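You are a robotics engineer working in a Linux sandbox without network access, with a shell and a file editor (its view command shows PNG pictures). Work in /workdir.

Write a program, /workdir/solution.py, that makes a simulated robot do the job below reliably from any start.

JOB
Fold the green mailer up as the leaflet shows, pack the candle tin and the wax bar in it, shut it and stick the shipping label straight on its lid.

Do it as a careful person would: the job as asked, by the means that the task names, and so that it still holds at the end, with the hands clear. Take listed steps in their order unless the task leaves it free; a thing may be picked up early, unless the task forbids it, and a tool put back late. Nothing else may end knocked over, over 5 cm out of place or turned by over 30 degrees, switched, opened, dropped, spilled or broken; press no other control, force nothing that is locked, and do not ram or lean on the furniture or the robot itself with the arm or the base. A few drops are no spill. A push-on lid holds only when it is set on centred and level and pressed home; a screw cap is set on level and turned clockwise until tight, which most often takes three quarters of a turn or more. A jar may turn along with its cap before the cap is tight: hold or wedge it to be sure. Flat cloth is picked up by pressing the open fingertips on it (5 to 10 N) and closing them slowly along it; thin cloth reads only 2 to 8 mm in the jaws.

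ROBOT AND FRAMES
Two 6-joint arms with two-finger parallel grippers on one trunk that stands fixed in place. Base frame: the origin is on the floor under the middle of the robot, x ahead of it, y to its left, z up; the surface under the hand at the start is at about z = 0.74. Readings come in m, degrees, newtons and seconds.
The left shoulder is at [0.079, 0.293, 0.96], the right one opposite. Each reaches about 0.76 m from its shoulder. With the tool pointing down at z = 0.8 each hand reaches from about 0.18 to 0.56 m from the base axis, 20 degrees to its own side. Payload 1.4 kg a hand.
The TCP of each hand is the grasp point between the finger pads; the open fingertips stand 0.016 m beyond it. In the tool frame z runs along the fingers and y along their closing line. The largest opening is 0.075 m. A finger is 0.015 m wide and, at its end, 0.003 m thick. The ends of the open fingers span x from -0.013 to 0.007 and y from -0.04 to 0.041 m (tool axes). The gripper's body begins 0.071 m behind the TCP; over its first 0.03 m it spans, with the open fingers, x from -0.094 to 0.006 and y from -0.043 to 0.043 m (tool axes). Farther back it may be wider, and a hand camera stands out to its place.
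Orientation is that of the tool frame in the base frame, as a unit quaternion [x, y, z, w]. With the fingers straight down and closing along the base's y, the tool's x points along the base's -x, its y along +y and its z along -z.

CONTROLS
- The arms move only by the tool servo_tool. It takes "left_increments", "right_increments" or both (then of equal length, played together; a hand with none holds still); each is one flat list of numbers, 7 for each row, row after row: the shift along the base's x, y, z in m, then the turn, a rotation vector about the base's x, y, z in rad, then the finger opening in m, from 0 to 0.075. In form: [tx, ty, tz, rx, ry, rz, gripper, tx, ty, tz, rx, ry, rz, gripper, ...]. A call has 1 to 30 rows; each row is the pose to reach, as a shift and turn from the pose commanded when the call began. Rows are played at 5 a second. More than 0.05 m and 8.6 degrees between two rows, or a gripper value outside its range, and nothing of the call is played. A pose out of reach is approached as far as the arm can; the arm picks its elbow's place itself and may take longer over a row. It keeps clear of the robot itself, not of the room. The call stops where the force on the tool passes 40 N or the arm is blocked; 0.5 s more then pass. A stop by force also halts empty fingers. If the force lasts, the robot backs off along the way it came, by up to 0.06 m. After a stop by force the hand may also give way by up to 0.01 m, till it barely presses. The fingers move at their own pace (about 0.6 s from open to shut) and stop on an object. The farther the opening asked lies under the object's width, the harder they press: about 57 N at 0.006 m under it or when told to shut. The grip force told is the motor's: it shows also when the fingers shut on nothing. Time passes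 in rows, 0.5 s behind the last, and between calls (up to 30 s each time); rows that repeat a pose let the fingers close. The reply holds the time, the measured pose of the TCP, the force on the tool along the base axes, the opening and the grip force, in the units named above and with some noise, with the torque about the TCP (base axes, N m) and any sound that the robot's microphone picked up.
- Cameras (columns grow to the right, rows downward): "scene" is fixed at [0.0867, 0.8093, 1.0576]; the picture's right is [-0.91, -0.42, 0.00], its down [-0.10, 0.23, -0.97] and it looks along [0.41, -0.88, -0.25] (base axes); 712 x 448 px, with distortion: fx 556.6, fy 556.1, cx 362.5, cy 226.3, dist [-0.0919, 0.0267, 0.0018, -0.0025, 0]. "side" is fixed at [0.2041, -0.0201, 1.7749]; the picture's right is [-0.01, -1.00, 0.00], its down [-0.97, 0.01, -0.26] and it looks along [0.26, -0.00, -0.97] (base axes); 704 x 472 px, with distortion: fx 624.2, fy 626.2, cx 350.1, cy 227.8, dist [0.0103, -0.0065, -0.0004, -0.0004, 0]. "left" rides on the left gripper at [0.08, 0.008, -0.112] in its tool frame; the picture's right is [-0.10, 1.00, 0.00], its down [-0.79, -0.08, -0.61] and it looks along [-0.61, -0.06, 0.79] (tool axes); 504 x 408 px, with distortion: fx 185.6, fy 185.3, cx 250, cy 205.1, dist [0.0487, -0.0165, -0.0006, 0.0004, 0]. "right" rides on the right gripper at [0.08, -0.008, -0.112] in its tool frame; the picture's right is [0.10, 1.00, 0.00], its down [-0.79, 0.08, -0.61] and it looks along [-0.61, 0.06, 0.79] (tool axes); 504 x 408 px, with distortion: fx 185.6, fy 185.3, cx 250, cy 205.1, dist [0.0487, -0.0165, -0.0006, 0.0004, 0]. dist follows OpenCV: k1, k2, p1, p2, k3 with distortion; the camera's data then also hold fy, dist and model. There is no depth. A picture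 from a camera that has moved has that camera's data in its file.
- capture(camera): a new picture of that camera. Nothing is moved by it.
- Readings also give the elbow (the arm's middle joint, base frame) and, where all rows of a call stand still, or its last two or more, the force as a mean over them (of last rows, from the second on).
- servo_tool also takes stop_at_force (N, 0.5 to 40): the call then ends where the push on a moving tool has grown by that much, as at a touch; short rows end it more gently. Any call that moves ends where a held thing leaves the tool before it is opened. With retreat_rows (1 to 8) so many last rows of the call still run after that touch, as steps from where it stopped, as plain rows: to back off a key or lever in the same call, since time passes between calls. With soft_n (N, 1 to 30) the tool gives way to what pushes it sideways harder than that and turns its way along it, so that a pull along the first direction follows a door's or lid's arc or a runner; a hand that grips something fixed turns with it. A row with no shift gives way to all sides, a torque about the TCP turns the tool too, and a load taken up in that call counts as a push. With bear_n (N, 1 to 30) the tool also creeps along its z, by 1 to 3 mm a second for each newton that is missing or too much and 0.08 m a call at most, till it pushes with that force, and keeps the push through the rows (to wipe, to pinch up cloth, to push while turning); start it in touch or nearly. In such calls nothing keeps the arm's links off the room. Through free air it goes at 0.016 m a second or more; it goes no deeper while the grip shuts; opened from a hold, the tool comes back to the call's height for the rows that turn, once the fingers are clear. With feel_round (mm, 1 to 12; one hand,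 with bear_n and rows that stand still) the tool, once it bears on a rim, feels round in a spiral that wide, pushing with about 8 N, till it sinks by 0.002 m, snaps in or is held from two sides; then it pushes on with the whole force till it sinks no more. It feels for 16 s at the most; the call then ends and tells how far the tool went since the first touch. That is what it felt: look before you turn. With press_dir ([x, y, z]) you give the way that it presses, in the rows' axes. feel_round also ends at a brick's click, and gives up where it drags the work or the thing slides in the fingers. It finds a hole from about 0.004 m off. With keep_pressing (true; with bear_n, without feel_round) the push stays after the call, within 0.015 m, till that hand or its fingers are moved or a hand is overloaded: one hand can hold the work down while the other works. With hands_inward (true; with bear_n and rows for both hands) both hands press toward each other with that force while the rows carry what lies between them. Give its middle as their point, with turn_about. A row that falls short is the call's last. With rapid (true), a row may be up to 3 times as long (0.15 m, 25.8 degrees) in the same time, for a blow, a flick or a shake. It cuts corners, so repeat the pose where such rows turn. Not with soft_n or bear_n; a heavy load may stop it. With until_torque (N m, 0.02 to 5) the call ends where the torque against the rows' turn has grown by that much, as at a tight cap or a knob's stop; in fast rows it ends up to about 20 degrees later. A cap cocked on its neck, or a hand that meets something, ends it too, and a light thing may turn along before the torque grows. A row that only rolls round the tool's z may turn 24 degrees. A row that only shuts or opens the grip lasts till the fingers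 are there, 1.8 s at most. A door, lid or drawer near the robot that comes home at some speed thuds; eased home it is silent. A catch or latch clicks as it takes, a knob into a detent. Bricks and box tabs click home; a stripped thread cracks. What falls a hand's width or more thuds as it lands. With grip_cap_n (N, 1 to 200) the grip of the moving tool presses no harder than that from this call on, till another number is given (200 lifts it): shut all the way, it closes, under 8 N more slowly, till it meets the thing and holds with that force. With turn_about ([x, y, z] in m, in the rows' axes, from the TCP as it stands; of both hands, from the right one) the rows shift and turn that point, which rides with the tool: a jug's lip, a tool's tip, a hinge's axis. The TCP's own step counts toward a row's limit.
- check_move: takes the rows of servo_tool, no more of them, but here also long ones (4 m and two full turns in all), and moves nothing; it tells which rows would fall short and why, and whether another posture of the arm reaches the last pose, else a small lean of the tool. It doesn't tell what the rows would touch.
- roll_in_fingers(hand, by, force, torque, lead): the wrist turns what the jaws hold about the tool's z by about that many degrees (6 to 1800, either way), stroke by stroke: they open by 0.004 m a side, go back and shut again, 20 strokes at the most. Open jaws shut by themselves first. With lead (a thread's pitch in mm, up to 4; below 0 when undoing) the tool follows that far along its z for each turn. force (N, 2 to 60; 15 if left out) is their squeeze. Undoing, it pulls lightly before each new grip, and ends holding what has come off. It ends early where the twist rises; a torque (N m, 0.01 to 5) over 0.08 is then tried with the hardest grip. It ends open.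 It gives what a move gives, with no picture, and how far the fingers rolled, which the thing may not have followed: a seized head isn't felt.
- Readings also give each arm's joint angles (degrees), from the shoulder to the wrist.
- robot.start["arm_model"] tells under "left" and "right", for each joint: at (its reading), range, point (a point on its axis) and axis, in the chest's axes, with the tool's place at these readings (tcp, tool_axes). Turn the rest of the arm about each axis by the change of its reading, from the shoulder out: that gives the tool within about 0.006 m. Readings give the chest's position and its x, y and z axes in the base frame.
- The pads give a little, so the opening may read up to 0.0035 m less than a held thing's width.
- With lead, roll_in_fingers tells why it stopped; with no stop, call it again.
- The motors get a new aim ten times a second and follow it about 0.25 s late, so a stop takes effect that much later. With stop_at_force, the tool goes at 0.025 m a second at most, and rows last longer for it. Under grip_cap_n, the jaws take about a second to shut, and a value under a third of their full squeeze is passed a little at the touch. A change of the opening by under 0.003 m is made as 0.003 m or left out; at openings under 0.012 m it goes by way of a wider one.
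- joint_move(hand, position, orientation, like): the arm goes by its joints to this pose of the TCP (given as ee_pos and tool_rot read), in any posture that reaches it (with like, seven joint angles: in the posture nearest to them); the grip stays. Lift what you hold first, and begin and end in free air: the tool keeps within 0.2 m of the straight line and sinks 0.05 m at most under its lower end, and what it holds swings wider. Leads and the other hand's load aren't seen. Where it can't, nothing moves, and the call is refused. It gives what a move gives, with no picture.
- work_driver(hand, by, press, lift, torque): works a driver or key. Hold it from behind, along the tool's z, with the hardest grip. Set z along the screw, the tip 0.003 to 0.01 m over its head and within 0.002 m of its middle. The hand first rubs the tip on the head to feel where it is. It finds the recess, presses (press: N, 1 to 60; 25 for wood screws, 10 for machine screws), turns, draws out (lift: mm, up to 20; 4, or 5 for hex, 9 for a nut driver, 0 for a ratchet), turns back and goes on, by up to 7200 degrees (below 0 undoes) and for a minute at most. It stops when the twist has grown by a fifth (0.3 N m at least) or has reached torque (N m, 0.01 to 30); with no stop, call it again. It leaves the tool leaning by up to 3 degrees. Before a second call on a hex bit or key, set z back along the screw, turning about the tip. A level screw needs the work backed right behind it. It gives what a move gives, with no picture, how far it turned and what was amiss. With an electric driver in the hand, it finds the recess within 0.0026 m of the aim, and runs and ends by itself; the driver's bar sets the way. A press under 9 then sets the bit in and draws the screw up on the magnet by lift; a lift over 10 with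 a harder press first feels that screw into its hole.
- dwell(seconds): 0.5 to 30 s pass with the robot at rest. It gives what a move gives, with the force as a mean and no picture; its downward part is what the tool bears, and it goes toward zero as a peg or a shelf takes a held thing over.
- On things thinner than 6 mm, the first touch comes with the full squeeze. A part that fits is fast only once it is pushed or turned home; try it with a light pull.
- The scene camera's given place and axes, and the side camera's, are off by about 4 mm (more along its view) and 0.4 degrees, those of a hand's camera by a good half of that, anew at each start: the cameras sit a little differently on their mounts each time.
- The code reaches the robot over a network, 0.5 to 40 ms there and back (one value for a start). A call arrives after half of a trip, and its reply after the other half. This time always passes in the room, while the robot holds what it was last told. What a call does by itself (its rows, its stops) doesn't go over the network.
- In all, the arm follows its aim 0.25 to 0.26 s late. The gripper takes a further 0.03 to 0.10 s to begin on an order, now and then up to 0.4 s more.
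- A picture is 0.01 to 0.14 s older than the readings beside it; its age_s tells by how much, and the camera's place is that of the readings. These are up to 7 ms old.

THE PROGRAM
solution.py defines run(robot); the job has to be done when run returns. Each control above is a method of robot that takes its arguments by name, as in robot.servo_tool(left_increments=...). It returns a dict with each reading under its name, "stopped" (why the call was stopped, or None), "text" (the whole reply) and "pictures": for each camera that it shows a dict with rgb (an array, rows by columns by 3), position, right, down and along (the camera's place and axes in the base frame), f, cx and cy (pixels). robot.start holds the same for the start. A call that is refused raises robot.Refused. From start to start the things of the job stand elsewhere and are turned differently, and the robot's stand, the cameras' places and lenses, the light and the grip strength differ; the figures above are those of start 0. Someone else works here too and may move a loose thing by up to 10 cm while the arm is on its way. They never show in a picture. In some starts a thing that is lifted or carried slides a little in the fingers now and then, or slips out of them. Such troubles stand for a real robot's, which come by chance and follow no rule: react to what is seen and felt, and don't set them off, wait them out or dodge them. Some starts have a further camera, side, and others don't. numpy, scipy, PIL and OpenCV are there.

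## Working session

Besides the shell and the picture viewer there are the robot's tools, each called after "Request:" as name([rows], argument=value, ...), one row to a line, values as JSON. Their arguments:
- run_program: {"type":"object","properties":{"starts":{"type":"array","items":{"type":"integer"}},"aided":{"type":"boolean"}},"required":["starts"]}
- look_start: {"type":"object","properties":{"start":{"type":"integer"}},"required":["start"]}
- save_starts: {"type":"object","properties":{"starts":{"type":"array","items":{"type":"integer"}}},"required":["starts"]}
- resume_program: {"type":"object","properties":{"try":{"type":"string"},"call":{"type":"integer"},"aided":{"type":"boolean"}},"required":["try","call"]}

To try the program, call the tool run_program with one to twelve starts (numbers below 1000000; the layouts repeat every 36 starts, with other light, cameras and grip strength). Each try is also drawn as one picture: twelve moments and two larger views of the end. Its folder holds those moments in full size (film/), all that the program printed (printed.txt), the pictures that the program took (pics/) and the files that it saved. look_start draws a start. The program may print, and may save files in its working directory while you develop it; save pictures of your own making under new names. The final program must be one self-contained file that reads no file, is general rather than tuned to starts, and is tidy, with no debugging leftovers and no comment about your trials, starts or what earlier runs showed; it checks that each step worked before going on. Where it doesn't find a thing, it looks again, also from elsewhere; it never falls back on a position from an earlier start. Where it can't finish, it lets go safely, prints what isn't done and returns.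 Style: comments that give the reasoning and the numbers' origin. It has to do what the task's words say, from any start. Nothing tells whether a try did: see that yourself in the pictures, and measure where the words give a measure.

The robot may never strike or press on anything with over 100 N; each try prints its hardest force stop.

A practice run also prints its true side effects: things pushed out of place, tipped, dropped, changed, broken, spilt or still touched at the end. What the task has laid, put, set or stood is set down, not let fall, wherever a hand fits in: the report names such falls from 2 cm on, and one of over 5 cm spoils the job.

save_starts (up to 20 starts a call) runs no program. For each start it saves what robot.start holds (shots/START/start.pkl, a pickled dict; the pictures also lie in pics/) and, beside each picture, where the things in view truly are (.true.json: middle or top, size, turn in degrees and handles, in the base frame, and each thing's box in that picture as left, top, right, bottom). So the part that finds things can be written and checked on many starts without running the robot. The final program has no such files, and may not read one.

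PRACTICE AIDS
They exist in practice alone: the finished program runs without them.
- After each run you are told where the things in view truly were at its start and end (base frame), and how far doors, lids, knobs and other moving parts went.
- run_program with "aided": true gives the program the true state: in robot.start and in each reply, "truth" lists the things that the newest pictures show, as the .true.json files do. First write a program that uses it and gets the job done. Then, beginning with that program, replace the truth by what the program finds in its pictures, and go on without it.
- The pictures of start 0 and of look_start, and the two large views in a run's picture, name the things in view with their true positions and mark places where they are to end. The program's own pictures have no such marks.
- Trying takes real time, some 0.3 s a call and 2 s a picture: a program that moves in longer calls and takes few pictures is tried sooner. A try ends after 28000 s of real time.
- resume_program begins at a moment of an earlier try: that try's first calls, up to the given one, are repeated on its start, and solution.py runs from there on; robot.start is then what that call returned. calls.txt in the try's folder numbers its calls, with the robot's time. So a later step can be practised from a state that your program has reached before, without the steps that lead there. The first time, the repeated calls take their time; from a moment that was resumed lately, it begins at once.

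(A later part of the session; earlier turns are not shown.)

Request:
run_program(starts=[2016,2021,2025,2026,2027,2030,2033,2036,2040,2042,2044,2046], aided=false)

```text
start 2016: the program ran to its end; ended at 775 s after 708 calls; force stops 0; side effects: none; picture: runs/114_start2016/film.png
truly, at the start (base frame, m): green mailer middle [0.432, -0.02, 0.741], turned -91.0 degrees; candle tin middle [0.351, 0.291, 0.75], turned -88.0 degrees; green mailer inside top [0.436, -0.02, 0.743], turned -91.0 degrees; wax bar middle [0.488, 0.309, 0.749], turned -94.0 degrees; shipping label middle [0.538, -0.32, 0.815], turned -87.0 degrees; green mailer right front ear middle [0.354, -0.128, 0.741], turned to -0.0 degrees (shut 90.0, open 0.0); green mailer left inner wall middle [0.435, 0.174, 0.741], turned to -0.0 degrees (shut 90.0, open 0.0); green mailer front wall middle [0.354, -0.018, 0.741], turned to 0.0 degrees (shut 90.0, open 0.0); green mailer right outer wall middle [0.43, -0.145, 0.741], turned to -0.0 degrees (shut 90.0, open 0.0); green mailer left wall top middle [0.435, 0.14, 0.741], turned to -0.0 degrees (shut 90.0, open 0.0); green mailer left front ear middle [0.358, 0.092, 0.741], turned to -0.0 degrees (shut 90.0, open 0.0); green mailer right wall top middle [0.429, -0.179, 0.741], turned to -0.0 degrees (shut 90.0, open 0.0); green mailer left outer wall middle [0.434, 0.105, 0.741], turned to -0.0 degrees (shut 90.0, open 0.0); green mailer right inner wall middle [0.429, -0.213, 0.741], turned to -0.0 degrees (shut 90.0, open 0.0); green mailer right back ear middle [0.507, -0.131, 0.741], turned to 0.0 degrees (shut 90.0, open 0.0); green mailer left back ear middle [0.51, 0.089, 0.741], turned to 0.0 degrees (shut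 90.0, open 0.0)
truly, at the end (base frame, m): shipping label middle [0.441, -0.014, 0.804], turned -92.0 degrees; green mailer right wall top middle [0.44, -0.085, 0.804], turned to 94.2 degrees (shut 90.0, open 0.0); green mailer left wall top middle [0.451, 0.095, 0.804], turned to 94.3 degrees (shut 90.0, open 0.0); green mailer right front ear middle [0.414, -0.084, 0.772], turned to 89.4 degrees (shut 90.0, open 0.0); green mailer right outer wall middle [0.44, -0.089, 0.773], turned to 89.6 degrees (shut 90.0, open 0.0); green mailer right lid wing middle [0.443, -0.077, 0.78], turned to 90.2 degrees (shut 90.0, open 0.0); green mailer right inner wall middle [0.441, -0.081, 0.773], turned to 85.2 degrees (shut 90.0, open 0.0); green mailer left outer wall middle [0.451, 0.098, 0.773], turned to 89.6 degrees (shut 90.0, open 0.0); green mailer left inner wall middle [0.451, 0.091, 0.773], turned to 85.0 degrees (shut 90.0, open 0.0); green mailer front wall middle [0.399, 0.008, 0.773], turned to 89.2 degrees (shut 90.0, open 0.0); green mailer tuck flap middle [0.402, 0.007, 0.772], turned to 88.1 degrees (shut 90.0, open 0.0); green mailer lid middle [0.446, 0.005, 0.802], turned to 91.5 degrees (shut 90.0, open 0.0); green mailer back wall middle [0.491, 0.002, 0.773], turned to 91.2 degrees (shut 90.0, open 0.0); label feeder middle [0.582, -0.317, 0.777], turned -87.0 degrees; folded teal t-shirt middle [0.442, 0.535, 0.771], turned -89.0 degrees; folded blue t-shirt middle [0.445, 0.539, 0.75], turned -91.0 degrees
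truly, parts that move: green mailer right front ear turns from 90 (shut) to 0 (open) degrees: -0 at the start, -0 to 166.4 on the way, 89.4 at the end; green mailer left inner wall turns from 90 (shut) to 0 (open) degrees: -0 at the start, -0.2 to 111.5 on the way, 85 at the end; green mailer front wall turns from 90 (shut) to 0 (open) degrees: 0 at the start, -24.9 to 112.3 on the way, 89.2 at the end; green mailer right outer wall turns from 90 (shut) to 0 (open) degrees: -0 at the start, -6.9 to 90.4 on the way, 89.6 at the end; green mailer left wall top turns from 90 (shut) to 0 (open) degrees: -0 at the start, -0.1 to 100.9 on the way, 94.3 at the end; green mailer left front ear turns from 90 (shut) to 0 (open) degrees: -0 at the start, -0 to 156.1 on the way, 90 at the end; green mailer right wall top turns from 90 (shut) to 0 (open) degrees: -0 at the start, -0 to 98.4 on the way, 94.2 at the end; green mailer left outer wall turns from 90 (shut) to 0 (open) degrees: -0 at the start, -0.8 to 90.6 on the way, 89.6 at the end

start 2021: the program ran to its end; ended at 717 s after 564 calls; force stops 3, the hardest at 43 N; side effects: none; picture: runs/114_start2021/film.png
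truly, at the start (base frame, m): green mailer middle [0.376, 0.122, 0.741], turned -66.0 degrees; candle tin middle [0.327, 0.472, 0.75], turned -60.0 degrees; green mailer inside top [0.38, 0.124, 0.743], turned -66.0 degrees; wax bar middle [0.517, 0.379, 0.749], turned -30.0 degrees; shipping label middle [0.504, -0.11, 0.815], turned -114.0 degrees; green mailer right front ear middle [0.35, -0.009, 0.741], turned to -0.0 degrees (shut 90.0, open 0.0); green mailer front wall middle [0.305, 0.091, 0.741], turned to 0.0 degrees (shut 90.0, open 0.0); green mailer right outer wall middle [0.426, 0.007, 0.741], turned to -0.0 degrees (shut 90.0, open 0.0); green mailer right wall top middle [0.44, -0.025, 0.741], turned to -0.0 degrees (shut 90.0, open 0.0); green mailer right inner wall middle [0.453, -0.056, 0.741], turned to -0.0 degrees (shut 90.0, open 0.0); green mailer left front ear middle [0.262, 0.193, 0.741], turned to -0.0 degrees (shut 90.0, open 0.0); folded teal t-shirt middle [0.442, 0.685, 0.771], turned -89.0 degrees; green mailer right back ear middle [0.49, 0.052, 0.741], turned to 0.0 degrees (shut 90.0, open 0.0); green mailer back wall middle [0.448, 0.153, 0.741], turned to -0.0 degrees (shut 90.0, open 0.0); folded blue t-shirt middle [0.445, 0.689, 0.75], turned -91.0 degrees; green mailer left outer wall middle [0.326, 0.237, 0.741], turned to -0.0 degrees (shut 90.0, open 0.0)
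truly, at the end (base frame, m): green mailer middle [0.461, -0.05, 0.741], turned -111.0 degrees; candle tin middle [0.468, -0.079, 0.753], turned -78.0 degrees; green mailer inside top [0.465, -0.051, 0.743], turned -111.0 degrees; wax bar middle [0.479, -0.016, 0.752], turned -21.0 degrees; shipping label middle [0.505, -0.11, 0.824], turned -114.0 degrees; green mailer right lid wing middle [0.441, -0.154, 0.838], turned to -2.7 degrees (shut 90.0, open 0.0); green mailer right wall top middle [0.429, -0.134, 0.804], turned to 94.1 degrees (shut 90.0, open 0.0); green mailer right outer wall middle [0.428, -0.137, 0.773], turned to 89.6 degrees (shut 90.0, open 0.0); green mailer tuck flap middle [0.432, -0.039, 0.893], turned to 1.1 degrees (shut 90.0, open 0.0); green mailer right inner wall middle [0.43, -0.13, 0.773], turned to 85.2 degrees (shut 90.0, open 0.0); green mailer right back ear middle [0.454, -0.143, 0.771], turned to 89.4 degrees (shut 90.0, open 0.0); green mailer lid middle [0.477, -0.056, 0.838], turned to 41.3 degrees (shut 90.0, open 0.0); green mailer left lid wing middle [0.515, 0.042, 0.838], turned to -1.0 degrees (shut 90.0, open 0.0); green mailer front wall middle [0.418, -0.033, 0.773], turned to 90.4 degrees (shut 90.0, open 0.0); green mailer left wall top middle [0.493, 0.035, 0.804], turned to 93.4 degrees (shut 90.0, open 0.0); green mailer left outer wall middle [0.494, 0.038, 0.773], turned to 89.6 degrees (shut 90.0, open 0.0)
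truly, parts that move: green mailer right front ear turns from 90 (shut) to 0 (open) degrees: -0 at the start, -0 to 159 on the way, 89.4 at the end; green mailer front wall turns from 90 (shut) to 0 (open) degrees: 0 at the start, -26 to 112.2 on the way, 90.4 at the end; green mailer right outer wall turns from 90 (shut) to 0 (open) degrees: -0 at the start, -6.7 to 90.4 on the way, 89.6 at the end; green mailer right wall top turns from 90 (shut) to 0 (open) degrees: -0 at the start, -0.9 to 96.3 on the way, 94.1 at the end; green mailer right inner wall turns from 90 (shut) to 0 (open) degrees: -0 at the start, -0.1 to 109.5 on the way, 85.2 at the end; green mailer left front ear turns from 90 (shut) to 0 (open) degrees: -0 at the start, -0 to 148.3 on the way, 89.4 at the end; green mailer right back ear turns from 90 (shut) to 0 (open) degrees: 0 at the start, 0 to 139.7 on the way, 89.4 at the end; green mailer back wall turns from 90 (shut) to 0 (open) degrees: -0 at the start, -0 to 120.9 on the way, 89.9 at the end
Trying again, because the fingers missed the tuck flap.
Trying again, because the arm was stopped (stopped in row 1 (left hand): the force on the tool passed its limit at 43 N (the readings are from after the stop); the commanded pose is now the measured one).
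Trying again, because the arm was stopped (stopped in row 1 (left hand): the force on the tool passed its limit at 42 N (the readings are from after the stop); the commanded pose is now the measured one).
Not done: shutting the lid, sticking on the label, because the arm was stopped (stopped in row 1 (left hand): the force on the tool passed its limit at 42 N (the readings are from after the stop); the commanded pose is now the measured one).

start 2025: the program ran to its end; ended at 944 s after 931 calls; force stops 0; side effects: none; picture: runs/114_start2025/film.png
truly, at the start (base frame, m): green mailer middle [0.513, -0.048, 0.741], turned 105.0 degrees; candle tin middle [0.45, 0.362, 0.75], turned -122.0 degrees; green mailer inside top [0.51, -0.049, 0.743], turned 105.0 degrees; wax bar middle [0.709, 0.395, 0.749], turned -113.0 degrees; shipping label middle [0.62, -0.273, 0.815], turned -96.0 degrees; green mailer right lid wing middle [0.337, 0.012, 0.741], turned to 0.0 degrees (shut 90.0, open 0.0); green mailer right back ear middle [0.41, 0.038, 0.741], turned to 0.0 degrees (shut 90.0, open 0.0); green mailer right inner wall middle [0.462, 0.139, 0.741], turned to -0.0 degrees (shut 90.0, open 0.0); green mailer right wall top middle [0.471, 0.106, 0.741], turned to -0.0 degrees (shut 90.0, open 0.0); green mailer right outer wall middle [0.48, 0.073, 0.741], turned to -0.0 degrees (shut 90.0, open 0.0); green mailer lid middle [0.365, -0.089, 0.741], turned to -0.0 degrees (shut 90.0, open 0.0); green mailer tuck flap middle [0.294, -0.108, 0.741], turned to -0.0 degrees (shut 90.0, open 0.0); green mailer back wall middle [0.438, -0.069, 0.741], turned to -0.0 degrees (shut 90.0, open 0.0); green mailer left lid wing middle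 [0.393, -0.19, 0.741], turned to 0.0 degrees (shut 90.0, open 0.0); green mailer right front ear middle [0.558, 0.079, 0.741], turned to -0.0 degrees (shut 90.0, open 0.0); green mailer left back ear middle [0.469, -0.174, 0.741], turned to 0.0 degrees (shut 90.0, open 0.0)
truly, at the end (base frame, m): shipping label middle [0.458, -0.024, 0.804], turned -93.0 degrees; green mailer right wall top middle [0.45, -0.092, 0.804], turned to 94.2 degrees (shut 90.0, open 0.0); green mailer left wall top middle [0.468, 0.088, 0.804], turned to 94.3 degrees (shut 90.0, open 0.0); green mailer right front ear middle [0.423, -0.089, 0.772], turned to 89.4 degrees (shut 90.0, open 0.0); green mailer right outer wall middle [0.449, -0.095, 0.773], turned to 89.6 degrees (shut 90.0, open 0.0); green mailer right lid wing middle [0.453, -0.083, 0.78], turned to 91.3 degrees (shut 90.0, open 0.0); green mailer right inner wall middle [0.45, -0.088, 0.773], turned to 85.2 degrees (shut 90.0, open 0.0); green mailer left outer wall middle [0.469, 0.091, 0.773], turned to 89.6 degrees (shut 90.0, open 0.0); green mailer left inner wall middle [0.468, 0.084, 0.773], turned to 85.0 degrees (shut 90.0, open 0.0); green mailer front wall middle [0.412, 0.003, 0.773], turned to 89.2 degrees (shut 90.0, open 0.0); green mailer tuck flap middle [0.415, 0.003, 0.772], turned to 88.1 degrees (shut 90.0, open 0.0); green mailer lid middle [0.459, -0.002, 0.802], turned to 91.5 degrees (shut 90.0, open 0.0); green mailer back wall middle [0.505, -0.007, 0.773], turned to 91.2 degrees (shut 90.0, open 0.0); label feeder middle [0.664, -0.278, 0.777], turned -96.0 degrees
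truly, parts that move: green mailer right lid wing turns from 90 (shut) to 0 (open) degrees: 0 at the start, 0 to 172 on the way, 91.3 at the end; green mailer right back ear turns from 90 (shut) to 0 (open) degrees: 0 at the start, 0 to 129.6 on the way, 89.4 at the end; green mailer right inner wall turns from 90 (shut) to 0 (open) degrees: -0 at the start, -0 to 110.9 on the way, 85.2 at the end; green mailer right wall top turns from 90 (shut) to 0 (open) degrees: -0 at the start, -0 to 98.5 on the way, 94.2 at the end; green mailer right outer wall turns from 90 (shut) to 0 (open) degrees: -0 at the start, -6.8 to 90.4 on the way, 89.6 at the end; green mailer lid turns from 90 (shut) to 0 (open) degrees: -0 at the start, -18.6 to 91.5 on the way, 91.5 at the end; green mailer tuck flap turns from 90 (shut) to 0 (open) degrees: -0 at the start, -5.2 to 118.3 on the way, 88.1 at the end; green mailer back wall turns from 90 (shut) to 0 (open) degrees: -0 at the start, -0 to 107.4 on the way, 91.2 at the end

start 2026: the program ran to its end; ended at 836 s after 790 calls; force stops 0; side effects: none; picture: runs/114_start2026/film.png
truly, at the start (base frame, m): green mailer middle [0.471, 0.072, 0.741], turned -116.0 degrees; candle tin middle [0.552, 0.358, 0.75], turned -9.0 degrees; green mailer inside top [0.475, 0.07, 0.743], turned -116.0 degrees; wax bar middle [0.454, 0.507, 0.749], turned 42.0 degrees; shipping label middle [0.445, -0.259, 0.815], turned -74.0 degrees; label feeder middle [0.487, -0.248, 0.777], turned -74.0 degrees; green mailer right inner wall middle [0.387, -0.103, 0.741], turned to -0.0 degrees (shut 90.0, open 0.0); green mailer right wall top middle [0.402, -0.073, 0.741], turned to -0.0 degrees (shut 90.0, open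 0.0); green mailer right outer wall middle [0.417, -0.041, 0.741], turned to -0.0 degrees (shut 90.0, open 0.0); folded teal t-shirt middle [0.542, 0.685, 0.771], turned -89.0 degrees; green mailer right back ear middle [0.493, -0.061, 0.741], turned to 0.0 degrees (shut 90.0, open 0.0)
truly, at the end (base frame, m): shipping label middle [0.443, -0.011, 0.804], turned -94.0 degrees; green mailer right wall top middle [0.439, -0.082, 0.804], turned to 94.3 degrees (shut 90.0, open 0.0); green mailer left wall top middle [0.452, 0.098, 0.804], turned to 94.2 degrees (shut 90.0, open 0.0); green mailer right front ear middle [0.412, -0.08, 0.772], turned to 89.4 degrees (shut 90.0, open 0.0); green mailer right outer wall middle [0.438, -0.086, 0.773], turned to 89.6 degrees (shut 90.0, open 0.0); green mailer left outer wall middle [0.452, 0.101, 0.773], turned to 89.6 degrees (shut 90.0, open 0.0); green mailer right lid wing middle [0.441, -0.074, 0.78], turned to 91.0 degrees (shut 90.0, open 0.0); green mailer right inner wall middle [0.439, -0.078, 0.773], turned to 85.1 degrees (shut 90.0, open 0.0); green mailer left inner wall middle [0.451, 0.094, 0.773], turned to 85.1 degrees (shut 90.0, open 0.0); label feeder middle [0.487, -0.248, 0.777], turned -74.0 degrees; green mailer front wall middle [0.398, 0.011, 0.773], turned to 89.2 degrees (shut 90.0, open 0.0); green mailer tuck flap middle [0.401, 0.011, 0.772], turned to 88.1 degrees (shut 90.0, open 0.0); green mailer lid middle [0.445, 0.008, 0.802], turned to 91.5 degrees (shut 90.0, open 0.0); green mailer back wall middle [0.491, 0.004, 0.773], turned to 91.2 degrees (shut 90.0, open 0.0)
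truly, parts that move: green mailer right inner wall turns from 90 (shut) to 0 (open) degrees: -0 at the start, -0 to 110.3 on the way, 85.1 at the end; green mailer right wall top turns from 90 (shut) to 0 (open) degrees: -0 at the start, -0 to 98.5 on the way, 94.3 at the end; green mailer right outer wall turns from 90 (shut) to 0 (open) degrees: -0 at the start, -6.7 to 90.4 on the way, 89.6 at the end; green mailer right back ear turns from 90 (shut) to 0 (open) degrees: 0 at the start, 0 to 132.1 on the way, 89.4 at the end; green mailer front wall turns from 90 (shut) to 0 (open) degrees: 0 at the start, -20.9 to 112.1 on the way, 89.2 at the end; green mailer right front ear turns from 90 (shut) to 0 (open) degrees: -0 at the start, -0 to 155.8 on the way, 89.4 at the end; green mailer left front ear turns from 90 (shut) to 0 (open) degrees: -0 at the start, -0 to 149.3 on the way, 89.4 at the end; green mailer left outer wall turns from 90 (shut) to 0 (open) degrees: -0 at the start, -0 to 90.4 on the way, 89.6 at the end

start 2027: the program ran to its end; ended at 1136 s after 1274 calls; force stops 0; side effects: none; picture: runs/114_start2027/film.png
truly, at the start (base frame, m): green mailer middle [0.336, -0.042, 0.741], turned -111.0 degrees; candle tin middle [0.528, 0.185, 0.75], turned -75.0 degrees; green mailer inside top [0.34, -0.043, 0.743], turned -111.0 degrees; wax bar middle [0.439, 0.279, 0.749], turned -125.0 degrees; shipping label middle [0.362, -0.444, 0.815], turned -94.0 degrees; green mailer right outer wall middle [0.291, -0.158, 0.741], turned to -0.0 degrees (shut 90.0, open 0.0); folded teal t-shirt middle [0.442, 0.485, 0.771], turned -89.0 degrees; green mailer right back ear middle [0.368, -0.172, 0.741], turned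 to 0.0 degrees (shut 90.0, open 0.0); green mailer right wall top middle [0.279, -0.191, 0.741], turned to -0.0 degrees (shut 90.0, open 0.0); green mailer right front ear middle [0.225, -0.117, 0.741], turned to -0.0 degrees (shut 90.0, open 0.0); green mailer back wall middle [0.409, -0.07, 0.741], turned to -0.0 degrees (shut 90.0, open 0.0); green mailer front wall middle [0.264, -0.014, 0.741], turned to 0.0 degrees (shut 90.0, open 0.0); green mailer right inner wall middle [0.267, -0.223, 0.741], turned to -0.0 degrees (shut 90.0, open 0.0); folded blue t-shirt middle [0.445, 0.489, 0.75], turned -91.0 degrees; green mailer right lid wing middle [0.442, -0.195, 0.741], turned to 0.0 degrees (shut 90.0, open 0.0); green mailer lid middle [0.48, -0.097, 0.741], turned to -0.0 degrees (shut 90.0, open 0.0)
truly, at the end (base frame, m): shipping label middle [0.424, -0.028, 0.804], turned -89.0 degrees; green mailer left wall top middle [0.429, 0.084, 0.804], turned to 94.3 degrees (shut 90.0, open 0.0); green mailer right wall top middle [0.424, -0.096, 0.804], turned to 93.5 degrees (shut 90.0, open 0.0); green mailer right front ear middle [0.398, -0.096, 0.772], turned to 89.4 degrees (shut 90.0, open 0.0); green mailer left outer wall middle [0.429, 0.087, 0.773], turned to 89.6 degrees (shut 90.0, open 0.0); green mailer left inner wall middle [0.428, 0.08, 0.773], turned to 85.1 degrees (shut 90.0, open 0.0); green mailer right outer wall middle [0.424, -0.1, 0.773], turned to 89.6 degrees (shut 90.0, open 0.0); green mailer right lid wing middle [0.427, -0.088, 0.78], turned to 91.5 degrees (shut 90.0, open 0.0); green mailer right inner wall middle [0.425, -0.093, 0.773], turned to 85.8 degrees (shut 90.0, open 0.0); green mailer lid middle [0.427, -0.006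, 0.802], turned to 91.5 degrees (shut 90.0, open 0.0); green mailer front wall middle [0.38, -0.005, 0.773], turned to 89.2 degrees (shut 90.0, open 0.0); green mailer tuck flap middle [0.383, -0.005, 0.772], turned to 88.1 degrees (shut 90.0, open 0.0); green mailer back wall middle [0.472, -0.007, 0.773], turned to 91.2 degrees (shut 90.0, open 0.0); label feeder middle [0.406, -0.446, 0.777], turned -94.0 degrees; folded teal t-shirt middle [0.442, 0.485, 0.771], turned -89.0 degrees; folded blue t-shirt middle [0.445, 0.489, 0.75], turned -91.0 degrees
truly, parts that move: green mailer right outer wall turns from 90 (shut) to 0 (open) degrees: -0 at the start, -7.1 to 90.4 on the way, 89.6 at the end; green mailer right back ear turns from 90 (shut) to 0 (open) degrees: 0 at the start, 0 to 123.8 on the way, 89.4 at the end; green mailer right wall top turns from 90 (shut) to 0 (open) degrees: -0 at the start, -0 to 98.6 on the way, 93.5 at the end; green mailer right front ear turns from 90 (shut) to 0 (open) degrees: -0 at the start, -0 to 156.1 on the way, 89.4 at the end; green mailer back wall turns from 90 (shut) to 0 (open) degrees: -0 at the start, -0.1 to 114.4 on the way, 91.2 at the end; green mailer front wall turns from 90 (shut) to 0 (open) degrees: 0 at the start, -25.6 to 111.7 on the way, 89.2 at the end; green mailer right inner wall turns from 90 (shut) to 0 (open) degrees: -0 at the start, -0 to 112.2 on the way, 85.8 at the end; green mailer right lid wing turns from 90 (shut) to 0 (open) degrees: 0 at the start, 0 to 172 on the way, 91.5 at the end
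Trying again, because the blank could not be slid into place.
Trying again, because the blank could not be slid into place.

start 2030: the program ran to its end; ended at 809 s after 761 calls; force stops 0; side effects: none; picture: runs/114_start2030/film.png
truly, at the start (base frame, m): green mailer middle [0.367, -0.05, 0.741], turned -109.0 degrees; candle tin middle [0.378, 0.3, 0.75], turned -79.0 degrees; green mailer inside top [0.371, -0.051, 0.743], turned -109.0 degrees; wax bar middle [0.522, 0.187, 0.749], turned 23.0 degrees; shipping label middle [0.486, -0.299, 0.815], turned -98.0 degrees; green mailer right outer wall middle [0.328, -0.168, 0.741], turned to -0.0 degrees (shut 90.0, open 0.0); green mailer right wall top middle [0.317, -0.201, 0.741], turned to -0.0 degrees (shut 90.0, open 0.0); green mailer right back ear middle [0.405, -0.179, 0.741], turned to 0.0 degrees (shut 90.0, open 0.0); green mailer right inner wall middle [0.306, -0.234, 0.741], turned to -0.0 degrees (shut 90.0, open 0.0); green mailer right front ear middle [0.26, -0.13, 0.741], turned to -0.0 degrees (shut 90.0, open 0.0); green mailer right lid wing middle [0.48, -0.198, 0.741], turned to 0.0 degrees (shut 90.0, open 0.0); green mailer back wall middle [0.442, -0.075, 0.741], turned to -0.0 degrees (shut 90.0, open 0.0); green mailer front wall middle [0.294, -0.025, 0.741], turned to 0.0 degrees (shut 90.0, open 0.0); green mailer lid middle [0.514, -0.099, 0.741], turned to -0.0 degrees (shut 90.0, open 0.0); label feeder middle [0.529, -0.305, 0.777], turned -98.0 degrees; folded teal t-shirt middle [0.442, 0.535, 0.771], turned -89.0 degrees
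truly, at the end (base frame, m): green mailer middle [0.443, 0.001, 0.741], turned -94.0 degrees; shipping label middle [0.442, -0.017, 0.804], turned -93.0 degrees; green mailer right wall top middle [0.437, -0.089, 0.804], turned to 93.5 degrees (shut 90.0, open 0.0); green mailer left wall top middle [0.449, 0.091, 0.804], turned to 94.3 degrees (shut 90.0, open 0.0); green mailer right front ear middle [0.411, -0.087, 0.772], turned to 89.4 degrees (shut 90.0, open 0.0); green mailer right outer wall middle [0.437, -0.092, 0.773], turned to 89.6 degrees (shut 90.0, open 0.0); green mailer right lid wing middle [0.44, -0.08, 0.78], turned to 91.3 degrees (shut 90.0, open 0.0); green mailer right inner wall middle [0.438, -0.085, 0.773], turned to 85.8 degrees (shut 90.0, open 0.0); green mailer left outer wall middle [0.449, 0.094, 0.773], turned to 89.6 degrees (shut 90.0, open 0.0); green mailer left inner wall middle [0.449, 0.087, 0.773], turned to 85.0 degrees (shut 90.0, open 0.0); green mailer front wall middle [0.396, 0.004, 0.773], turned to 89.2 degrees (shut 90.0, open 0.0); green mailer tuck flap middle [0.399, 0.004, 0.772], turned to 88.1 degrees (shut 90.0, open 0.0); green mailer lid middle [0.443, 0.001, 0.802], turned to 91.5 degrees (shut 90.0, open 0.0); label feeder middle [0.529, -0.305, 0.777], turned -97.0 degrees; green mailer back wall middle [0.489, -0.002, 0.773], turned to 91.2 degrees (shut 90.0, open 0.0); folded teal t-shirt middle [0.442, 0.535, 0.771], turned -89.0 degrees
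truly, parts that move: green mailer right outer wall turns from 90 (shut) to 0 (open) degrees: -0 at the start, -6.7 to 90.4 on the way, 89.6 at the end; green mailer right wall top turns from 90 (shut) to 0 (open) degrees: -0 at the start, -0 to 95.1 on the way, 93.5 at the end; green mailer right back ear turns from 90 (shut) to 0 (open) degrees: 0 at the start, -4.2 to 143.5 on the way, 89.4 at the end; green mailer right inner wall turns from 90 (shut) to 0 (open) degrees: -0 at the start, -0 to 111.7 on the way, 85.8 at the end; green mailer right front ear turns from 90 (shut) to 0 (open) degrees: -0 at the start, -0 to 162 on the way, 89.4 at the end; green mailer right lid wing turns from 90 (shut) to 0 (open) degrees: 0 at the start, 0 to 172 on the way, 91.3 at the end; green mailer back wall turns from 90 (shut) to 0 (open) degrees: -0 at the start, -0 to 116.6 on the way, 91.2 at the end; green mailer front wall turns from 90 (shut) to 0 (open) degrees: 0 at the start, -23.5 to 113 on the way, 89.2 at the end

start 2033: the program ran to its end; ended at 801 s after 773 calls; force stops 0; side effects: none; picture: runs/114_start2033/film.png
truly, at the start (base frame, m): green mailer middle [0.376, -0.084, 0.741], turned -63.0 degrees; candle tin middle [0.363, 0.27, 0.75], turned -69.0 degrees; green mailer inside top [0.379, -0.082, 0.743], turned -63.0 degrees; wax bar middle [0.452, 0.159, 0.749], turned -151.0 degrees; shipping label middle [0.506, -0.394, 0.815], turned -62.0 degrees; green mailer left inner wall middle [0.287, 0.088, 0.741], turned to -0.0 degrees (shut 90.0, open 0.0); green mailer left wall top middle [0.303, 0.058, 0.741], turned to -0.0 degrees (shut 90.0, open 0.0); green mailer left outer wall middle [0.319, 0.027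, 0.741], turned to -0.0 degrees (shut 90.0, open 0.0); green mailer left back ear middle [0.394, 0.049, 0.741], turned to 0.0 degrees (shut 90.0, open 0.0); green mailer left front ear middle [0.258, -0.021, 0.741], turned to -0.0 degrees (shut 90.0, open 0.0); green mailer front wall middle [0.307, -0.12, 0.741], turned to 0.0 degrees (shut 90.0, open 0.0); green mailer left lid wing middle [0.465, 0.079, 0.741], turned to 0.0 degrees (shut 90.0, open 0.0); green mailer right front ear middle [0.358, -0.217, 0.741], turned to -0.0 degrees (shut 90.0, open 0.0); green mailer right outer wall middle [0.433, -0.196, 0.741], turned to -0.0 degrees (shut 90.0, open 0.0); green mailer back wall middle [0.445, -0.049, 0.741], turned to -0.0 degrees (shut 90.0, open 0.0); green mailer right wall top middle [0.449, -0.227, 0.741], turned to -0.0 degrees (shut 90.0, open 0.0)
truly, at the end (base frame, m): green mailer middle [0.453, -0.015, 0.741], turned -93.0 degrees; shipping label middle [0.452, -0.035, 0.804], turned -91.0 degrees; green mailer right wall top middle [0.448, -0.105, 0.804], turned to 94.6 degrees (shut 90.0, open 0.0); green mailer left wall top middle [0.457, 0.075, 0.804], turned to 94.0 degrees (shut 90.0, open 0.0); green mailer right front ear middle [0.421, -0.104, 0.772], turned to 89.4 degrees (shut 90.0, open 0.0); green mailer right outer wall middle [0.448, -0.109, 0.773], turned to 89.6 degrees (shut 90.0, open 0.0); green mailer left outer wall middle [0.457, 0.078, 0.773], turned to 89.6 degrees (shut 90.0, open 0.0); green mailer right lid wing middle [0.451, -0.096, 0.78], turned to 92.7 degrees (shut 90.0, open 0.0); green mailer right inner wall middle [0.448, -0.102, 0.773], turned to 84.7 degrees (shut 90.0, open 0.0); green mailer left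 inner wall middle [0.457, 0.071, 0.773], turned to 85.3 degrees (shut 90.0, open 0.0); green mailer front wall middle [0.406, -0.013, 0.773], turned to 89.2 degrees (shut 90.0, open 0.0); green mailer tuck flap middle [0.409, -0.013, 0.772], turned to 88.1 degrees (shut 90.0, open 0.0); green mailer lid middle [0.453, -0.015, 0.802], turned to 91.5 degrees (shut 90.0, open 0.0); green mailer back wall middle [0.498, -0.018, 0.773], turned to 91.2 degrees (shut 90.0, open 0.0); label feeder middle [0.545, -0.373, 0.777], turned -62.0 degrees; folded teal t-shirt middle [0.442, 0.535, 0.771], turned -89.0 degrees
truly, parts that move: green mailer left inner wall turns from 90 (shut) to 0 (open) degrees: -0 at the start, -0 to 110.1 on the way, 85.3 at the end; green mailer left wall top turns from 90 (shut) to 0 (open) degrees: -0 at the start, -0 to 101.4 on the way, 94 at the end; green mailer left outer wall turns from 90 (shut) to 0 (open) degrees: -0 at the start, -0 to 91.4 on the way, 89.6 at the end; green mailer left back ear turns from 90 (shut) to 0 (open) degrees: 0 at the start, 0 to 124.5 on the way, 90 at the end; green mailer left front ear turns from 90 (shut) to 0 (open) degrees: -0 at the start, -0 to 156 on the way, 90 at the end; green mailer front wall turns from 90 (shut) to 0 (open) degrees: 0 at the start, -24.4 to 111.8 on the way, 89.2 at the end; green mailer left lid wing turns from 90 (shut) to 0 (open) degrees: 0 at the start, 0 to 172 on the way, 94.3 at the end; green mailer right front ear turns from 90 (shut) to 0 (open) degrees: -0 at the start, -0 to 162.1 on the way, 89.4 at the end

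start 2036: the program ran to its end; ended at 839 s after 739 calls; force stops 0; side effects: none; picture: runs/114_start2036/film.png
truly, at the start (base frame, m): green mailer middle [0.415, 0.004, 0.741], turned -95.0 degrees; candle tin middle [0.532, 0.243, 0.75], turned -123.0 degrees; green mailer inside top [0.419, 0.003, 0.743], turned -95.0 degrees; wax bar middle [0.627, 0.405, 0.749], turned 169.0 degrees; shipping label middle [0.454, -0.318, 0.815], turned -105.0 degrees; green mailer left front ear middle [0.348, 0.12, 0.741], turned to -0.0 degrees (shut 90.0, open 0.0); green mailer left inner wall middle [0.431, 0.197, 0.741], turned to -0.0 degrees (shut 90.0, open 0.0); green mailer left wall top middle [0.428, 0.163, 0.741], turned to -0.0 degrees (shut 90.0, open 0.0); green mailer left outer wall middle [0.425, 0.128, 0.741], turned to -0.0 degrees (shut 90.0, open 0.0); green mailer left back ear middle [0.5, 0.107, 0.741], turned to 0.0 degrees (shut 90.0, open 0.0); label feeder middle [0.496, -0.329, 0.777], turned -105.0 degrees; green mailer front wall middle [0.337, 0.01, 0.741], turned to -0.0 degrees (shut 90.0, open 0.0); green mailer back wall middle [0.493, -0.003, 0.741], turned to -0.0 degrees (shut 90.0, open 0.0); green mailer left lid wing middle [0.577, 0.095, 0.741], turned to 0.0 degrees (shut 90.0, open 0.0); green mailer right front ear middle [0.329, -0.1, 0.741], turned to -0.0 degrees (shut 90.0, open 0.0); green mailer lid middle [0.569, -0.009, 0.741], turned to -0.0 degrees (shut 90.0, open 0.0)
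truly, at the end (base frame, m): shipping label middle [0.451, -0.025, 0.804], turned -92.0 degrees; green mailer right wall top middle [0.445, -0.094, 0.804], turned to 94.7 degrees (shut 90.0, open 0.0); green mailer left wall top middle [0.458, 0.086, 0.804], turned to 94.3 degrees (shut 90.0, open 0.0); green mailer right front ear middle [0.419, -0.092, 0.772], turned to 89.4 degrees (shut 90.0, open 0.0); green mailer right outer wall middle [0.445, -0.097, 0.773], turned to 89.6 degrees (shut 90.0, open 0.0); green mailer right lid wing middle [0.448, -0.086, 0.78], turned to 89.4 degrees (shut 90.0, open 0.0); green mailer right inner wall middle [0.445, -0.09, 0.773], turned to 84.6 degrees (shut 90.0, open 0.0); green mailer left outer wall middle [0.458, 0.089, 0.773], turned to 89.6 degrees (shut 90.0, open 0.0); green mailer left inner wall middle [0.457, 0.082, 0.773], turned to 85.1 degrees (shut 90.0, open 0.0); label feeder middle [0.496, -0.329, 0.777], turned -105.0 degrees; green mailer front wall middle [0.405, -0.001, 0.773], turned to 89.2 degrees (shut 90.0, open 0.0); green mailer tuck flap middle [0.408, -0.001, 0.772], turned to 88.1 degrees (shut 90.0, open 0.0); green mailer lid middle [0.452, -0.004, 0.802], turned to 91.5 degrees (shut 90.0, open 0.0); green mailer back wall middle [0.497, -0.007, 0.773], turned to 91.2 degrees (shut 90.0, open 0.0)
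truly, parts that move: green mailer left front ear turns from 90 (shut) to 0 (open) degrees: -0 at the start, -0 to 145.1 on the way, 90 at the end; green mailer left inner wall turns from 90 (shut) to 0 (open) degrees: -0 at the start, -0 to 110.4 on the way, 85.1 at the end; green mailer left wall top turns from 90 (shut) to 0 (open) degrees: -0 at the start, -0 to 101.3 on the way, 94.3 at the end; green mailer left outer wall turns from 90 (shut) to 0 (open) degrees: -0 at the start, -0 to 90.6 on the way, 89.6 at the end; green mailer left back ear turns from 90 (shut) to 0 (open) degrees: 0 at the start, 0 to 136.8 on the way, 90 at the end; green mailer front wall turns from 90 (shut) to 0 (open) degrees: -0 at the start, -25.9 to 111.9 on the way, 89.2 at the end; green mailer back wall turns from 90 (shut) to 0 (open) degrees: -0 at the start, -0 to 117.7 on the way, 91.2 at the end; green mailer left lid wing turns from 90 (shut) to 0 (open) degrees: 0 at the start, 0 to 172 on the way, 89.8 at the end

start 2040: the program ran to its end; ended at 849 s after 735 calls; force stops 0; side effects: none; picture: runs/114_start2040/film.png
truly, at the start (base frame, m): green mailer middle [0.323, 0.174, 0.741], turned -92.0 degrees; candle tin middle [0.456, 0.513, 0.75], turned 176.0 degrees; green mailer inside top [0.327, 0.174, 0.743], turned -92.0 degrees; wax bar middle [0.54, 0.401, 0.749], turned 84.0 degrees; shipping label middle [0.477, -0.218, 0.815], turned -61.0 degrees; green mailer right front ear middle [0.242, 0.067, 0.741], turned to -0.0 degrees (shut 90.0, open 0.0); green mailer left inner wall middle [0.33, 0.368, 0.741], turned to -0.0 degrees (shut 90.0, open 0.0); green mailer right outer wall middle [0.318, 0.049, 0.741],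 turned to -0.0 degrees (shut 90.0, open 0.0); green mailer right wall top middle [0.317, 0.014, 0.741], turned to -0.0 degrees (shut 90.0, open 0.0); green mailer left wall top middle [0.328, 0.334, 0.741], turned to -0.0 degrees (shut 90.0, open 0.0); green mailer right inner wall middle [0.316, -0.02, 0.741], turned to -0.0 degrees (shut 90.0, open 0.0); green mailer left outer wall middle [0.327, 0.299, 0.741], turned to -0.0 degrees (shut 90.0, open 0.0); green mailer left back ear middle [0.403, 0.281, 0.741], turned to 0.0 degrees (shut 90.0, open 0.0); green mailer right back ear middle [0.395, 0.061, 0.741], turned to 0.0 degrees (shut 90.0, open 0.0); green mailer front wall middle [0.245, 0.177, 0.741], turned to -0.0 degrees (shut 90.0, open 0.0); green mailer left front ear middle [0.25, 0.287, 0.741], turned to -0.0 degrees (shut 90.0, open 0.0)
truly, at the end (base frame, m): shipping label middle [0.452, -0.005, 0.804], turned -91.0 degrees; green mailer left wall top middle [0.455, 0.105, 0.804], turned to 94.4 degrees (shut 90.0, open 0.0); green mailer right wall top middle [0.455, -0.075, 0.804], turned to 94.0 degrees (shut 90.0, open 0.0); green mailer right front ear middle [0.429, -0.075, 0.772], turned to 89.4 degrees (shut 90.0, open 0.0); green mailer left outer wall middle [0.455, 0.108, 0.773], turned to 89.6 degrees (shut 90.0, open 0.0); green mailer right outer wall middle [0.455, -0.079, 0.773], turned to 89.6 degrees (shut 90.0, open 0.0); green mailer left inner wall middle [0.455, 0.101, 0.773], turned to 84.9 degrees (shut 90.0, open 0.0); green mailer right lid wing middle [0.457, -0.066, 0.78], turned to 93.7 degrees (shut 90.0, open 0.0); green mailer right inner wall middle [0.455, -0.072, 0.773], turned to 85.4 degrees (shut 90.0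, open 0.0); label feeder middle [0.515, -0.196, 0.777], turned -61.0 degrees; green mailer front wall middle [0.408, 0.015, 0.773], turned to 89.2 degrees (shut 90.0, open 0.0); green mailer tuck flap middle [0.411, 0.015, 0.772], turned to 88.1 degrees (shut 90.0, open 0.0); green mailer lid middle [0.455, 0.015, 0.802], turned to 91.5 degrees (shut 90.0, open 0.0); green mailer back wall middle [0.501, 0.015, 0.773], turned to 91.2 degrees (shut 90.0, open 0.0)
truly, parts that move: green mailer right front ear turns from 90 (shut) to 0 (open) degrees: -0 at the start, -0 to 112.2 on the way, 89.4 at the end; green mailer left inner wall turns from 90 (shut) to 0 (open) degrees: -0 at the start, -0.4 to 109.1 on the way, 84.9 at the end; green mailer right outer wall turns from 90 (shut) to 0 (open) degrees: -0 at the start, -6.4 to 90.3 on the way, 89.6 at the end; green mailer right wall top turns from 90 (shut) to 0 (open) degrees: -0 at the start, -0 to 95.2 on the way, 94 at the end; green mailer left wall top turns from 90 (shut) to 0 (open) degrees: -0 at the start, -0.5 to 100.9 on the way, 94.4 at the end; green mailer right inner wall turns from 90 (shut) to 0 (open) degrees: -0 at the start, -0 to 111 on the way, 85.4 at the end; green mailer left outer wall turns from 90 (shut) to 0 (open) degrees: -0 at the start, -1.2 to 90.4 on the way, 89.6 at the end; green mailer left back ear turns from 90 (shut) to 0 (open) degrees: 0 at the start, 0 to 103 on the way, 89.8 at the end

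start 2042: the program ran to its end; ended at 860 s after 809 calls; force stops 0; side effects: none; picture: runs/114_start2042/film.png
truly, at the start (base frame, m): green mailer middle [0.326, 0.017, 0.741], turned -88.0 degrees; candle tin middle [0.334, 0.46, 0.75], turned 85.0 degrees; green mailer inside top [0.33, 0.017, 0.743], turned -88.0 degrees; wax bar middle [0.411, 0.292, 0.749], turned -117.0 degrees; shipping label middle [0.444, -0.267, 0.815], turned -67.0 degrees; green mailer left inner wall middle [0.319, 0.211, 0.741], turned to -0.0 degrees (shut 90.0, open 0.0); green mailer left wall top middle [0.32, 0.177, 0.741], turned to -0.0 degrees (shut 90.0, open 0.0); green mailer left outer wall middle [0.322, 0.142, 0.741], turned to -0.0 degrees (shut 90.0, open 0.0); green mailer left back ear middle [0.399, 0.13, 0.741], turned to 0.0 degrees (shut 90.0, open 0.0); green mailer left front ear middle [0.246, 0.124, 0.741], turned to -0.0 degrees (shut 90.0, open 0.0); green mailer right front ear middle [0.254, -0.096, 0.741], turned to -0.0 degrees (shut 90.0, open 0.0); green mailer front wall middle [0.249, 0.014, 0.741], turned to 0.0 degrees (shut 90.0, open 0.0); green mailer right outer wall middle [0.331, -0.108, 0.741], turned to -0.0 degrees (shut 90.0, open 0.0); green mailer left lid wing middle [0.476, 0.127, 0.741], turned to 0.0 degrees (shut 90.0, open 0.0); green mailer right wall top middle [0.332, -0.143, 0.741], turned to -0.0 degrees (shut 90.0, open 0.0); green mailer right back ear middle [0.407, -0.09, 0.741], turned to 0.0 degrees (shut 90.0, open 0.0)
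truly, at the end (base frame, m): shipping label middle [0.464, -0.007, 0.804], turned -100.0 degrees; green mailer right wall top middle [0.455, -0.08, 0.804], turned to 94.7 degrees (shut 90.0, open 0.0); green mailer right front ear middle [0.429, -0.075, 0.772], turned to 89.4 degrees (shut 90.0, open 0.0); label feeder middle [0.485, -0.25, 0.777], turned -67.0 degrees; green mailer left wall top middle [0.485, 0.098, 0.804], turned to 94.3 degrees (shut 90.0, open 0.0); green mailer right outer wall middle [0.455, -0.083, 0.773], turned to 89.6 degrees (shut 90.0, open 0.0); green mailer right lid wing middle [0.459, -0.071, 0.78], turned to 91.9 degrees (shut 90.0, open 0.0); green mailer right inner wall middle [0.456, -0.076, 0.773], turned to 84.6 degrees (shut 90.0, open 0.0); green mailer left outer wall middle [0.486, 0.101, 0.773], turned to 89.6 degrees (shut 90.0, open 0.0); green mailer left inner wall middle [0.485, 0.094, 0.773], turned to 85.0 degrees (shut 90.0, open 0.0); green mailer front wall middle [0.424, 0.017, 0.773], turned to 89.2 degrees (shut 90.0, open 0.0); green mailer tuck flap middle [0.427, 0.016, 0.772], turned to 88.1 degrees (shut 90.0, open 0.0); green mailer lid middle [0.47, 0.009, 0.802], turned to 91.5 degrees (shut 90.0, open 0.0); green mailer back wall middle [0.515, 0.001, 0.773], turned to 91.2 degrees (shut 90.0, open 0.0)
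truly, parts that move: green mailer left inner wall turns from 90 (shut) to 0 (open) degrees: -0 at the start, -0 to 103.2 on the way, 85 at the end; green mailer left wall top turns from 90 (shut) to 0 (open) degrees: -0 at the start, -0 to 101.6 on the way, 94.3 at the end; green mailer left outer wall turns from 90 (shut) to 0 (open) degrees: -0 at the start, -0 to 90.5 on the way, 89.6 at the end; green mailer left back ear turns from 90 (shut) to 0 (open) degrees: 0 at the start, 0 to 125.5 on the way, 89.4 at the end; green mailer left front ear turns from 90 (shut) to 0 (open) degrees: -0 at the start, -0 to 154 on the way, 90 at the end; green mailer right front ear turns from 90 (shut) to 0 (open) degrees: -0 at the start, -0 to 151.5 on the way, 89.4 at the end; green mailer front wall turns from 90 (shut) to 0 (open) degrees: 0 at the start, -21 to 112.1 on the way, 89.2 at the end; green mailer right outer wall turns from 90 (shut) to 0 (open) degrees: -0 at the start, -8.3 to 90.4 on the way, 89.6 at the end
Trying again, because the back wall did not snap upright.

start 2044: the program ran to its end; ended at 872 s after 785 calls; force stops 0; side effects: none; picture: runs/114_start2044/film.png
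truly, at the start (base frame, m): green mailer middle [0.408, -0.121, 0.741], turned -86.0 degrees; candle tin middle [0.355, 0.308, 0.75], turned -101.0 degrees; green mailer inside top [0.412, -0.12, 0.743], turned -86.0 degrees; wax bar middle [0.644, 0.167, 0.749], turned -142.0 degrees; shipping label middle [0.564, -0.4, 0.815], turned -80.0 degrees; green mailer right front ear middle [0.34, -0.236, 0.741], turned to -0.0 degrees (shut 90.0, open 0.0); green mailer front wall middle [0.33, -0.127, 0.741], turned to 0.0 degrees (shut 90.0, open 0.0); green mailer left inner wall middle [0.393, 0.073, 0.741], turned to -0.0 degrees (shut 90.0, open 0.0); green mailer right outer wall middle [0.417, -0.245, 0.741], turned to -0.0 degrees (shut 90.0, open 0.0); green mailer left wall top middle [0.396, 0.039, 0.741], turned to -0.0 degrees (shut 90.0, open 0.0); green mailer right wall top middle [0.42, -0.28, 0.741], turned to -0.0 degrees (shut 90.0, open 0.0); green mailer left front ear middle [0.323, -0.017, 0.741], turned to -0.0 degrees (shut 90.0, open 0.0); green mailer right inner wall middle [0.422, -0.314, 0.741], turned to -0.0 degrees (shut 90.0, open 0.0); green mailer left outer wall middle [0.398, 0.004, 0.741], turned to -0.0 degrees (shut 90.0, open 0.0); green mailer right back ear middle [0.492, -0.225, 0.741], turned to 0.0 degrees (shut 90.0, open 0.0); green mailer back wall middle [0.486, -0.115, 0.741], turned to -0.0 degrees (shut 90.0, open 0.0)
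truly, at the end (base frame, m): green mailer middle [0.459, -0.011, 0.741], turned -93.0 degrees; shipping label middle [0.458, -0.03, 0.804], turned -92.0 degrees; green mailer right wall top middle [0.455, -0.101, 0.804], turned to 94.7 degrees (shut 90.0, open 0.0); green mailer left wall top middle [0.463, 0.079, 0.804], turned to 94.4 degrees (shut 90.0, open 0.0); green mailer right front ear middle [0.428, -0.1, 0.772], turned to 89.4 degrees (shut 90.0, open 0.0); green mailer right outer wall middle [0.454, -0.105, 0.773], turned to 89.6 degrees (shut 90.0, open 0.0); green mailer right lid wing middle [0.457, -0.092, 0.78], turned to 91.8 degrees (shut 90.0, open 0.0); green mailer right inner wall middle [0.455, -0.097, 0.773], turned to 84.6 degrees (shut 90.0, open 0.0); green mailer left outer wall middle [0.463, 0.082, 0.773], turned to 89.6 degrees (shut 90.0, open 0.0); green mailer left inner wall middle [0.463, 0.075, 0.773], turned to 84.9 degrees (shut 90.0, open 0.0); green mailer front wall middle [0.412, -0.009, 0.773], turned to 89.2 degrees (shut 90.0, open 0.0); green mailer tuck flap middle [0.415, -0.009, 0.772], turned to 88.1 degrees (shut 90.0, open 0.0); green mailer lid middle [0.459, -0.011, 0.802], turned to 91.5 degrees (shut 90.0, open 0.0); green mailer back wall middle [0.505, -0.013, 0.773], turned to 91.2 degrees (shut 90.0, open 0.0); label feeder middle [0.607, -0.392, 0.777], turned -80.0 degrees; folded teal t-shirt middle [0.492, 0.485, 0.771], turned -89.0 degrees
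truly, parts that move: green mailer right front ear turns from 90 (shut) to 0 (open) degrees: -0 at the start, -0 to 149.7 on the way, 89.4 at the end; green mailer front wall turns from 90 (shut) to 0 (open) degrees: 0 at the start, -27.9 to 111.1 on the way, 89.2 at the end; green mailer left inner wall turns from 90 (shut) to 0 (open) degrees: -0 at the start, -0 to 108.4 on the way, 84.9 at the end; green mailer right outer wall turns from 90 (shut) to 0 (open) degrees: -0 at the start, -7.3 to 90.4 on the way, 89.6 at the end; green mailer left wall top turns from 90 (shut) to 0 (open) degrees: -0 at the start, -0 to 101.3 on the way, 94.4 at the end; green mailer right wall top turns from 90 (shut) to 0 (open) degrees: -0 at the start, -0 to 98.5 on the way, 94.7 at the end; green mailer left front ear turns from 90 (shut) to 0 (open) degrees: -0 at the start, -0 to 154.9 on the way, 90 at the end; green mailer right inner wall turns from 90 (shut) to 0 (open) degrees: -0 at the start, -0 to 107.4 on the way, 84.6 at the end

start 2046: the program ran to its end; ended at 782 s after 730 calls; force stops 0; side effects: none; picture: runs/114_start2046/film.png
truly, at the start (base frame, m): green mailer middle [0.389, 0.172, 0.741], turned -75.0 degrees; candle tin middle [0.369, 0.453, 0.75], turned -86.0 degrees; green mailer inside top [0.393, 0.173, 0.743], turned -75.0 degrees; wax bar middle [0.523, 0.416, 0.749], turned -90.0 degrees; shipping label middle [0.534, -0.18, 0.815], turned -90.0 degrees; green mailer right front ear middle [0.344, 0.046, 0.741], turned to -0.0 degrees (shut 90.0, open 0.0); green mailer left inner wall middle [0.338, 0.359, 0.741], turned to -0.0 degrees (shut 90.0, open 0.0); green mailer left wall top middle [0.347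, 0.327, 0.741], turned to -0.0 degrees (shut 90.0, open 0.0); green mailer right outer wall middle [0.422, 0.052, 0.741], turned to -0.0 degrees (shut 90.0, open 0.0); green mailer right wall top middle [0.431, 0.018, 0.741], turned to -0.0 degrees (shut 90.0, open 0.0); green mailer front wall middle [0.314, 0.152, 0.741], turned to 0.0 degrees (shut 90.0, open 0.0); green mailer right inner wall middle [0.44, -0.015, 0.741], turned to -0.0 degrees (shut 90.0, open 0.0); green mailer left outer wall middle [0.356, 0.293, 0.741], turned to -0.0 degrees (shut 90.0, open 0.0); green mailer left front ear middle [0.286, 0.259, 0.741], turned to -0.0 degrees (shut 90.0, open 0.0); green mailer left back ear middle [0.434, 0.299, 0.741], turned to 0.0 degrees (shut 90.0, open 0.0); green mailer right back ear middle [0.492, 0.086, 0.741], turned to 0.0 degrees (shut 90.0, open 0.0)
truly, at the end (base frame, m): shipping label middle [0.452, -0.002, 0.804], turned -95.0 degrees; green mailer right wall top middle [0.444, -0.073, 0.804], turned to 93.8 degrees (shut 90.0, open 0.0); green mailer left wall top middle [0.463, 0.107, 0.804], turned to 94.2 degrees (shut 90.0, open 0.0); green mailer right front ear middle [0.418, -0.07, 0.772], turned to 89.4 degrees (shut 90.0, open 0.0); green mailer right outer wall middle [0.444, -0.076, 0.773], turned to 89.6 degrees (shut 90.0, open 0.0); green mailer right lid wing middle [0.447, -0.065, 0.78], turned to 90.3 degrees (shut 90.0, open 0.0); green mailer right inner wall middle [0.445, -0.069, 0.773], turned to 85.6 degrees (shut 90.0, open 0.0); green mailer left outer wall middle [0.463, 0.11, 0.773], turned to 89.6 degrees (shut 90.0, open 0.0); green mailer left inner wall middle [0.463, 0.103, 0.773], turned to 85.1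 degrees (shut 90.0, open 0.0); green mailer front wall middle [0.407, 0.022, 0.773], turned to 89.2 degrees (shut 90.0, open 0.0); green mailer tuck flap middle [0.41, 0.022, 0.772], turned to 88.1 degrees (shut 90.0, open 0.0); green mailer lid middle [0.454, 0.017, 0.802], turned to 91.5 degrees (shut 90.0, open 0.0); label feeder middle [0.578, -0.181, 0.777], turned -90.0 degrees; green mailer back wall middle [0.499, 0.012, 0.773], turned to 91.2 degrees (shut 90.0, open 0.0)
truly, parts that move: green mailer right front ear turns from 90 (shut) to 0 (open) degrees: -0 at the start, -0 to 162.1 on the way, 89.4 at the end; green mailer left inner wall turns from 90 (shut) to 0 (open) degrees: -0 at the start, -0 to 111.3 on the way, 85.1 at the end; green mailer left wall top turns from 90 (shut) to 0 (open) degrees: -0 at the start, -0 to 101.5 on the way, 94.2 at the end; green mailer right outer wall turns from 90 (shut) to 0 (open) degrees: -0 at the start, -7.1 to 90.4 on the way, 89.6 at the end; green mailer right wall top turns from 90 (shut) to 0 (open) degrees: -0 at the start, -0 to 98.6 on the way, 93.8 at the end; green mailer front wall turns from 90 (shut) to 0 (open) degrees: 0 at the start, -23.3 to 112.9 on the way, 89.2 at the end; green mailer right inner wall turns from 90 (shut) to 0 (open) degrees: -0 at the start, -0 to 110.7 on the way, 85.6 at the end; green mailer left outer wall turns from 90 (shut) to 0 (open) degrees: -0 at the start, -0 to 91.3 on the way, 89.6 at the end
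```

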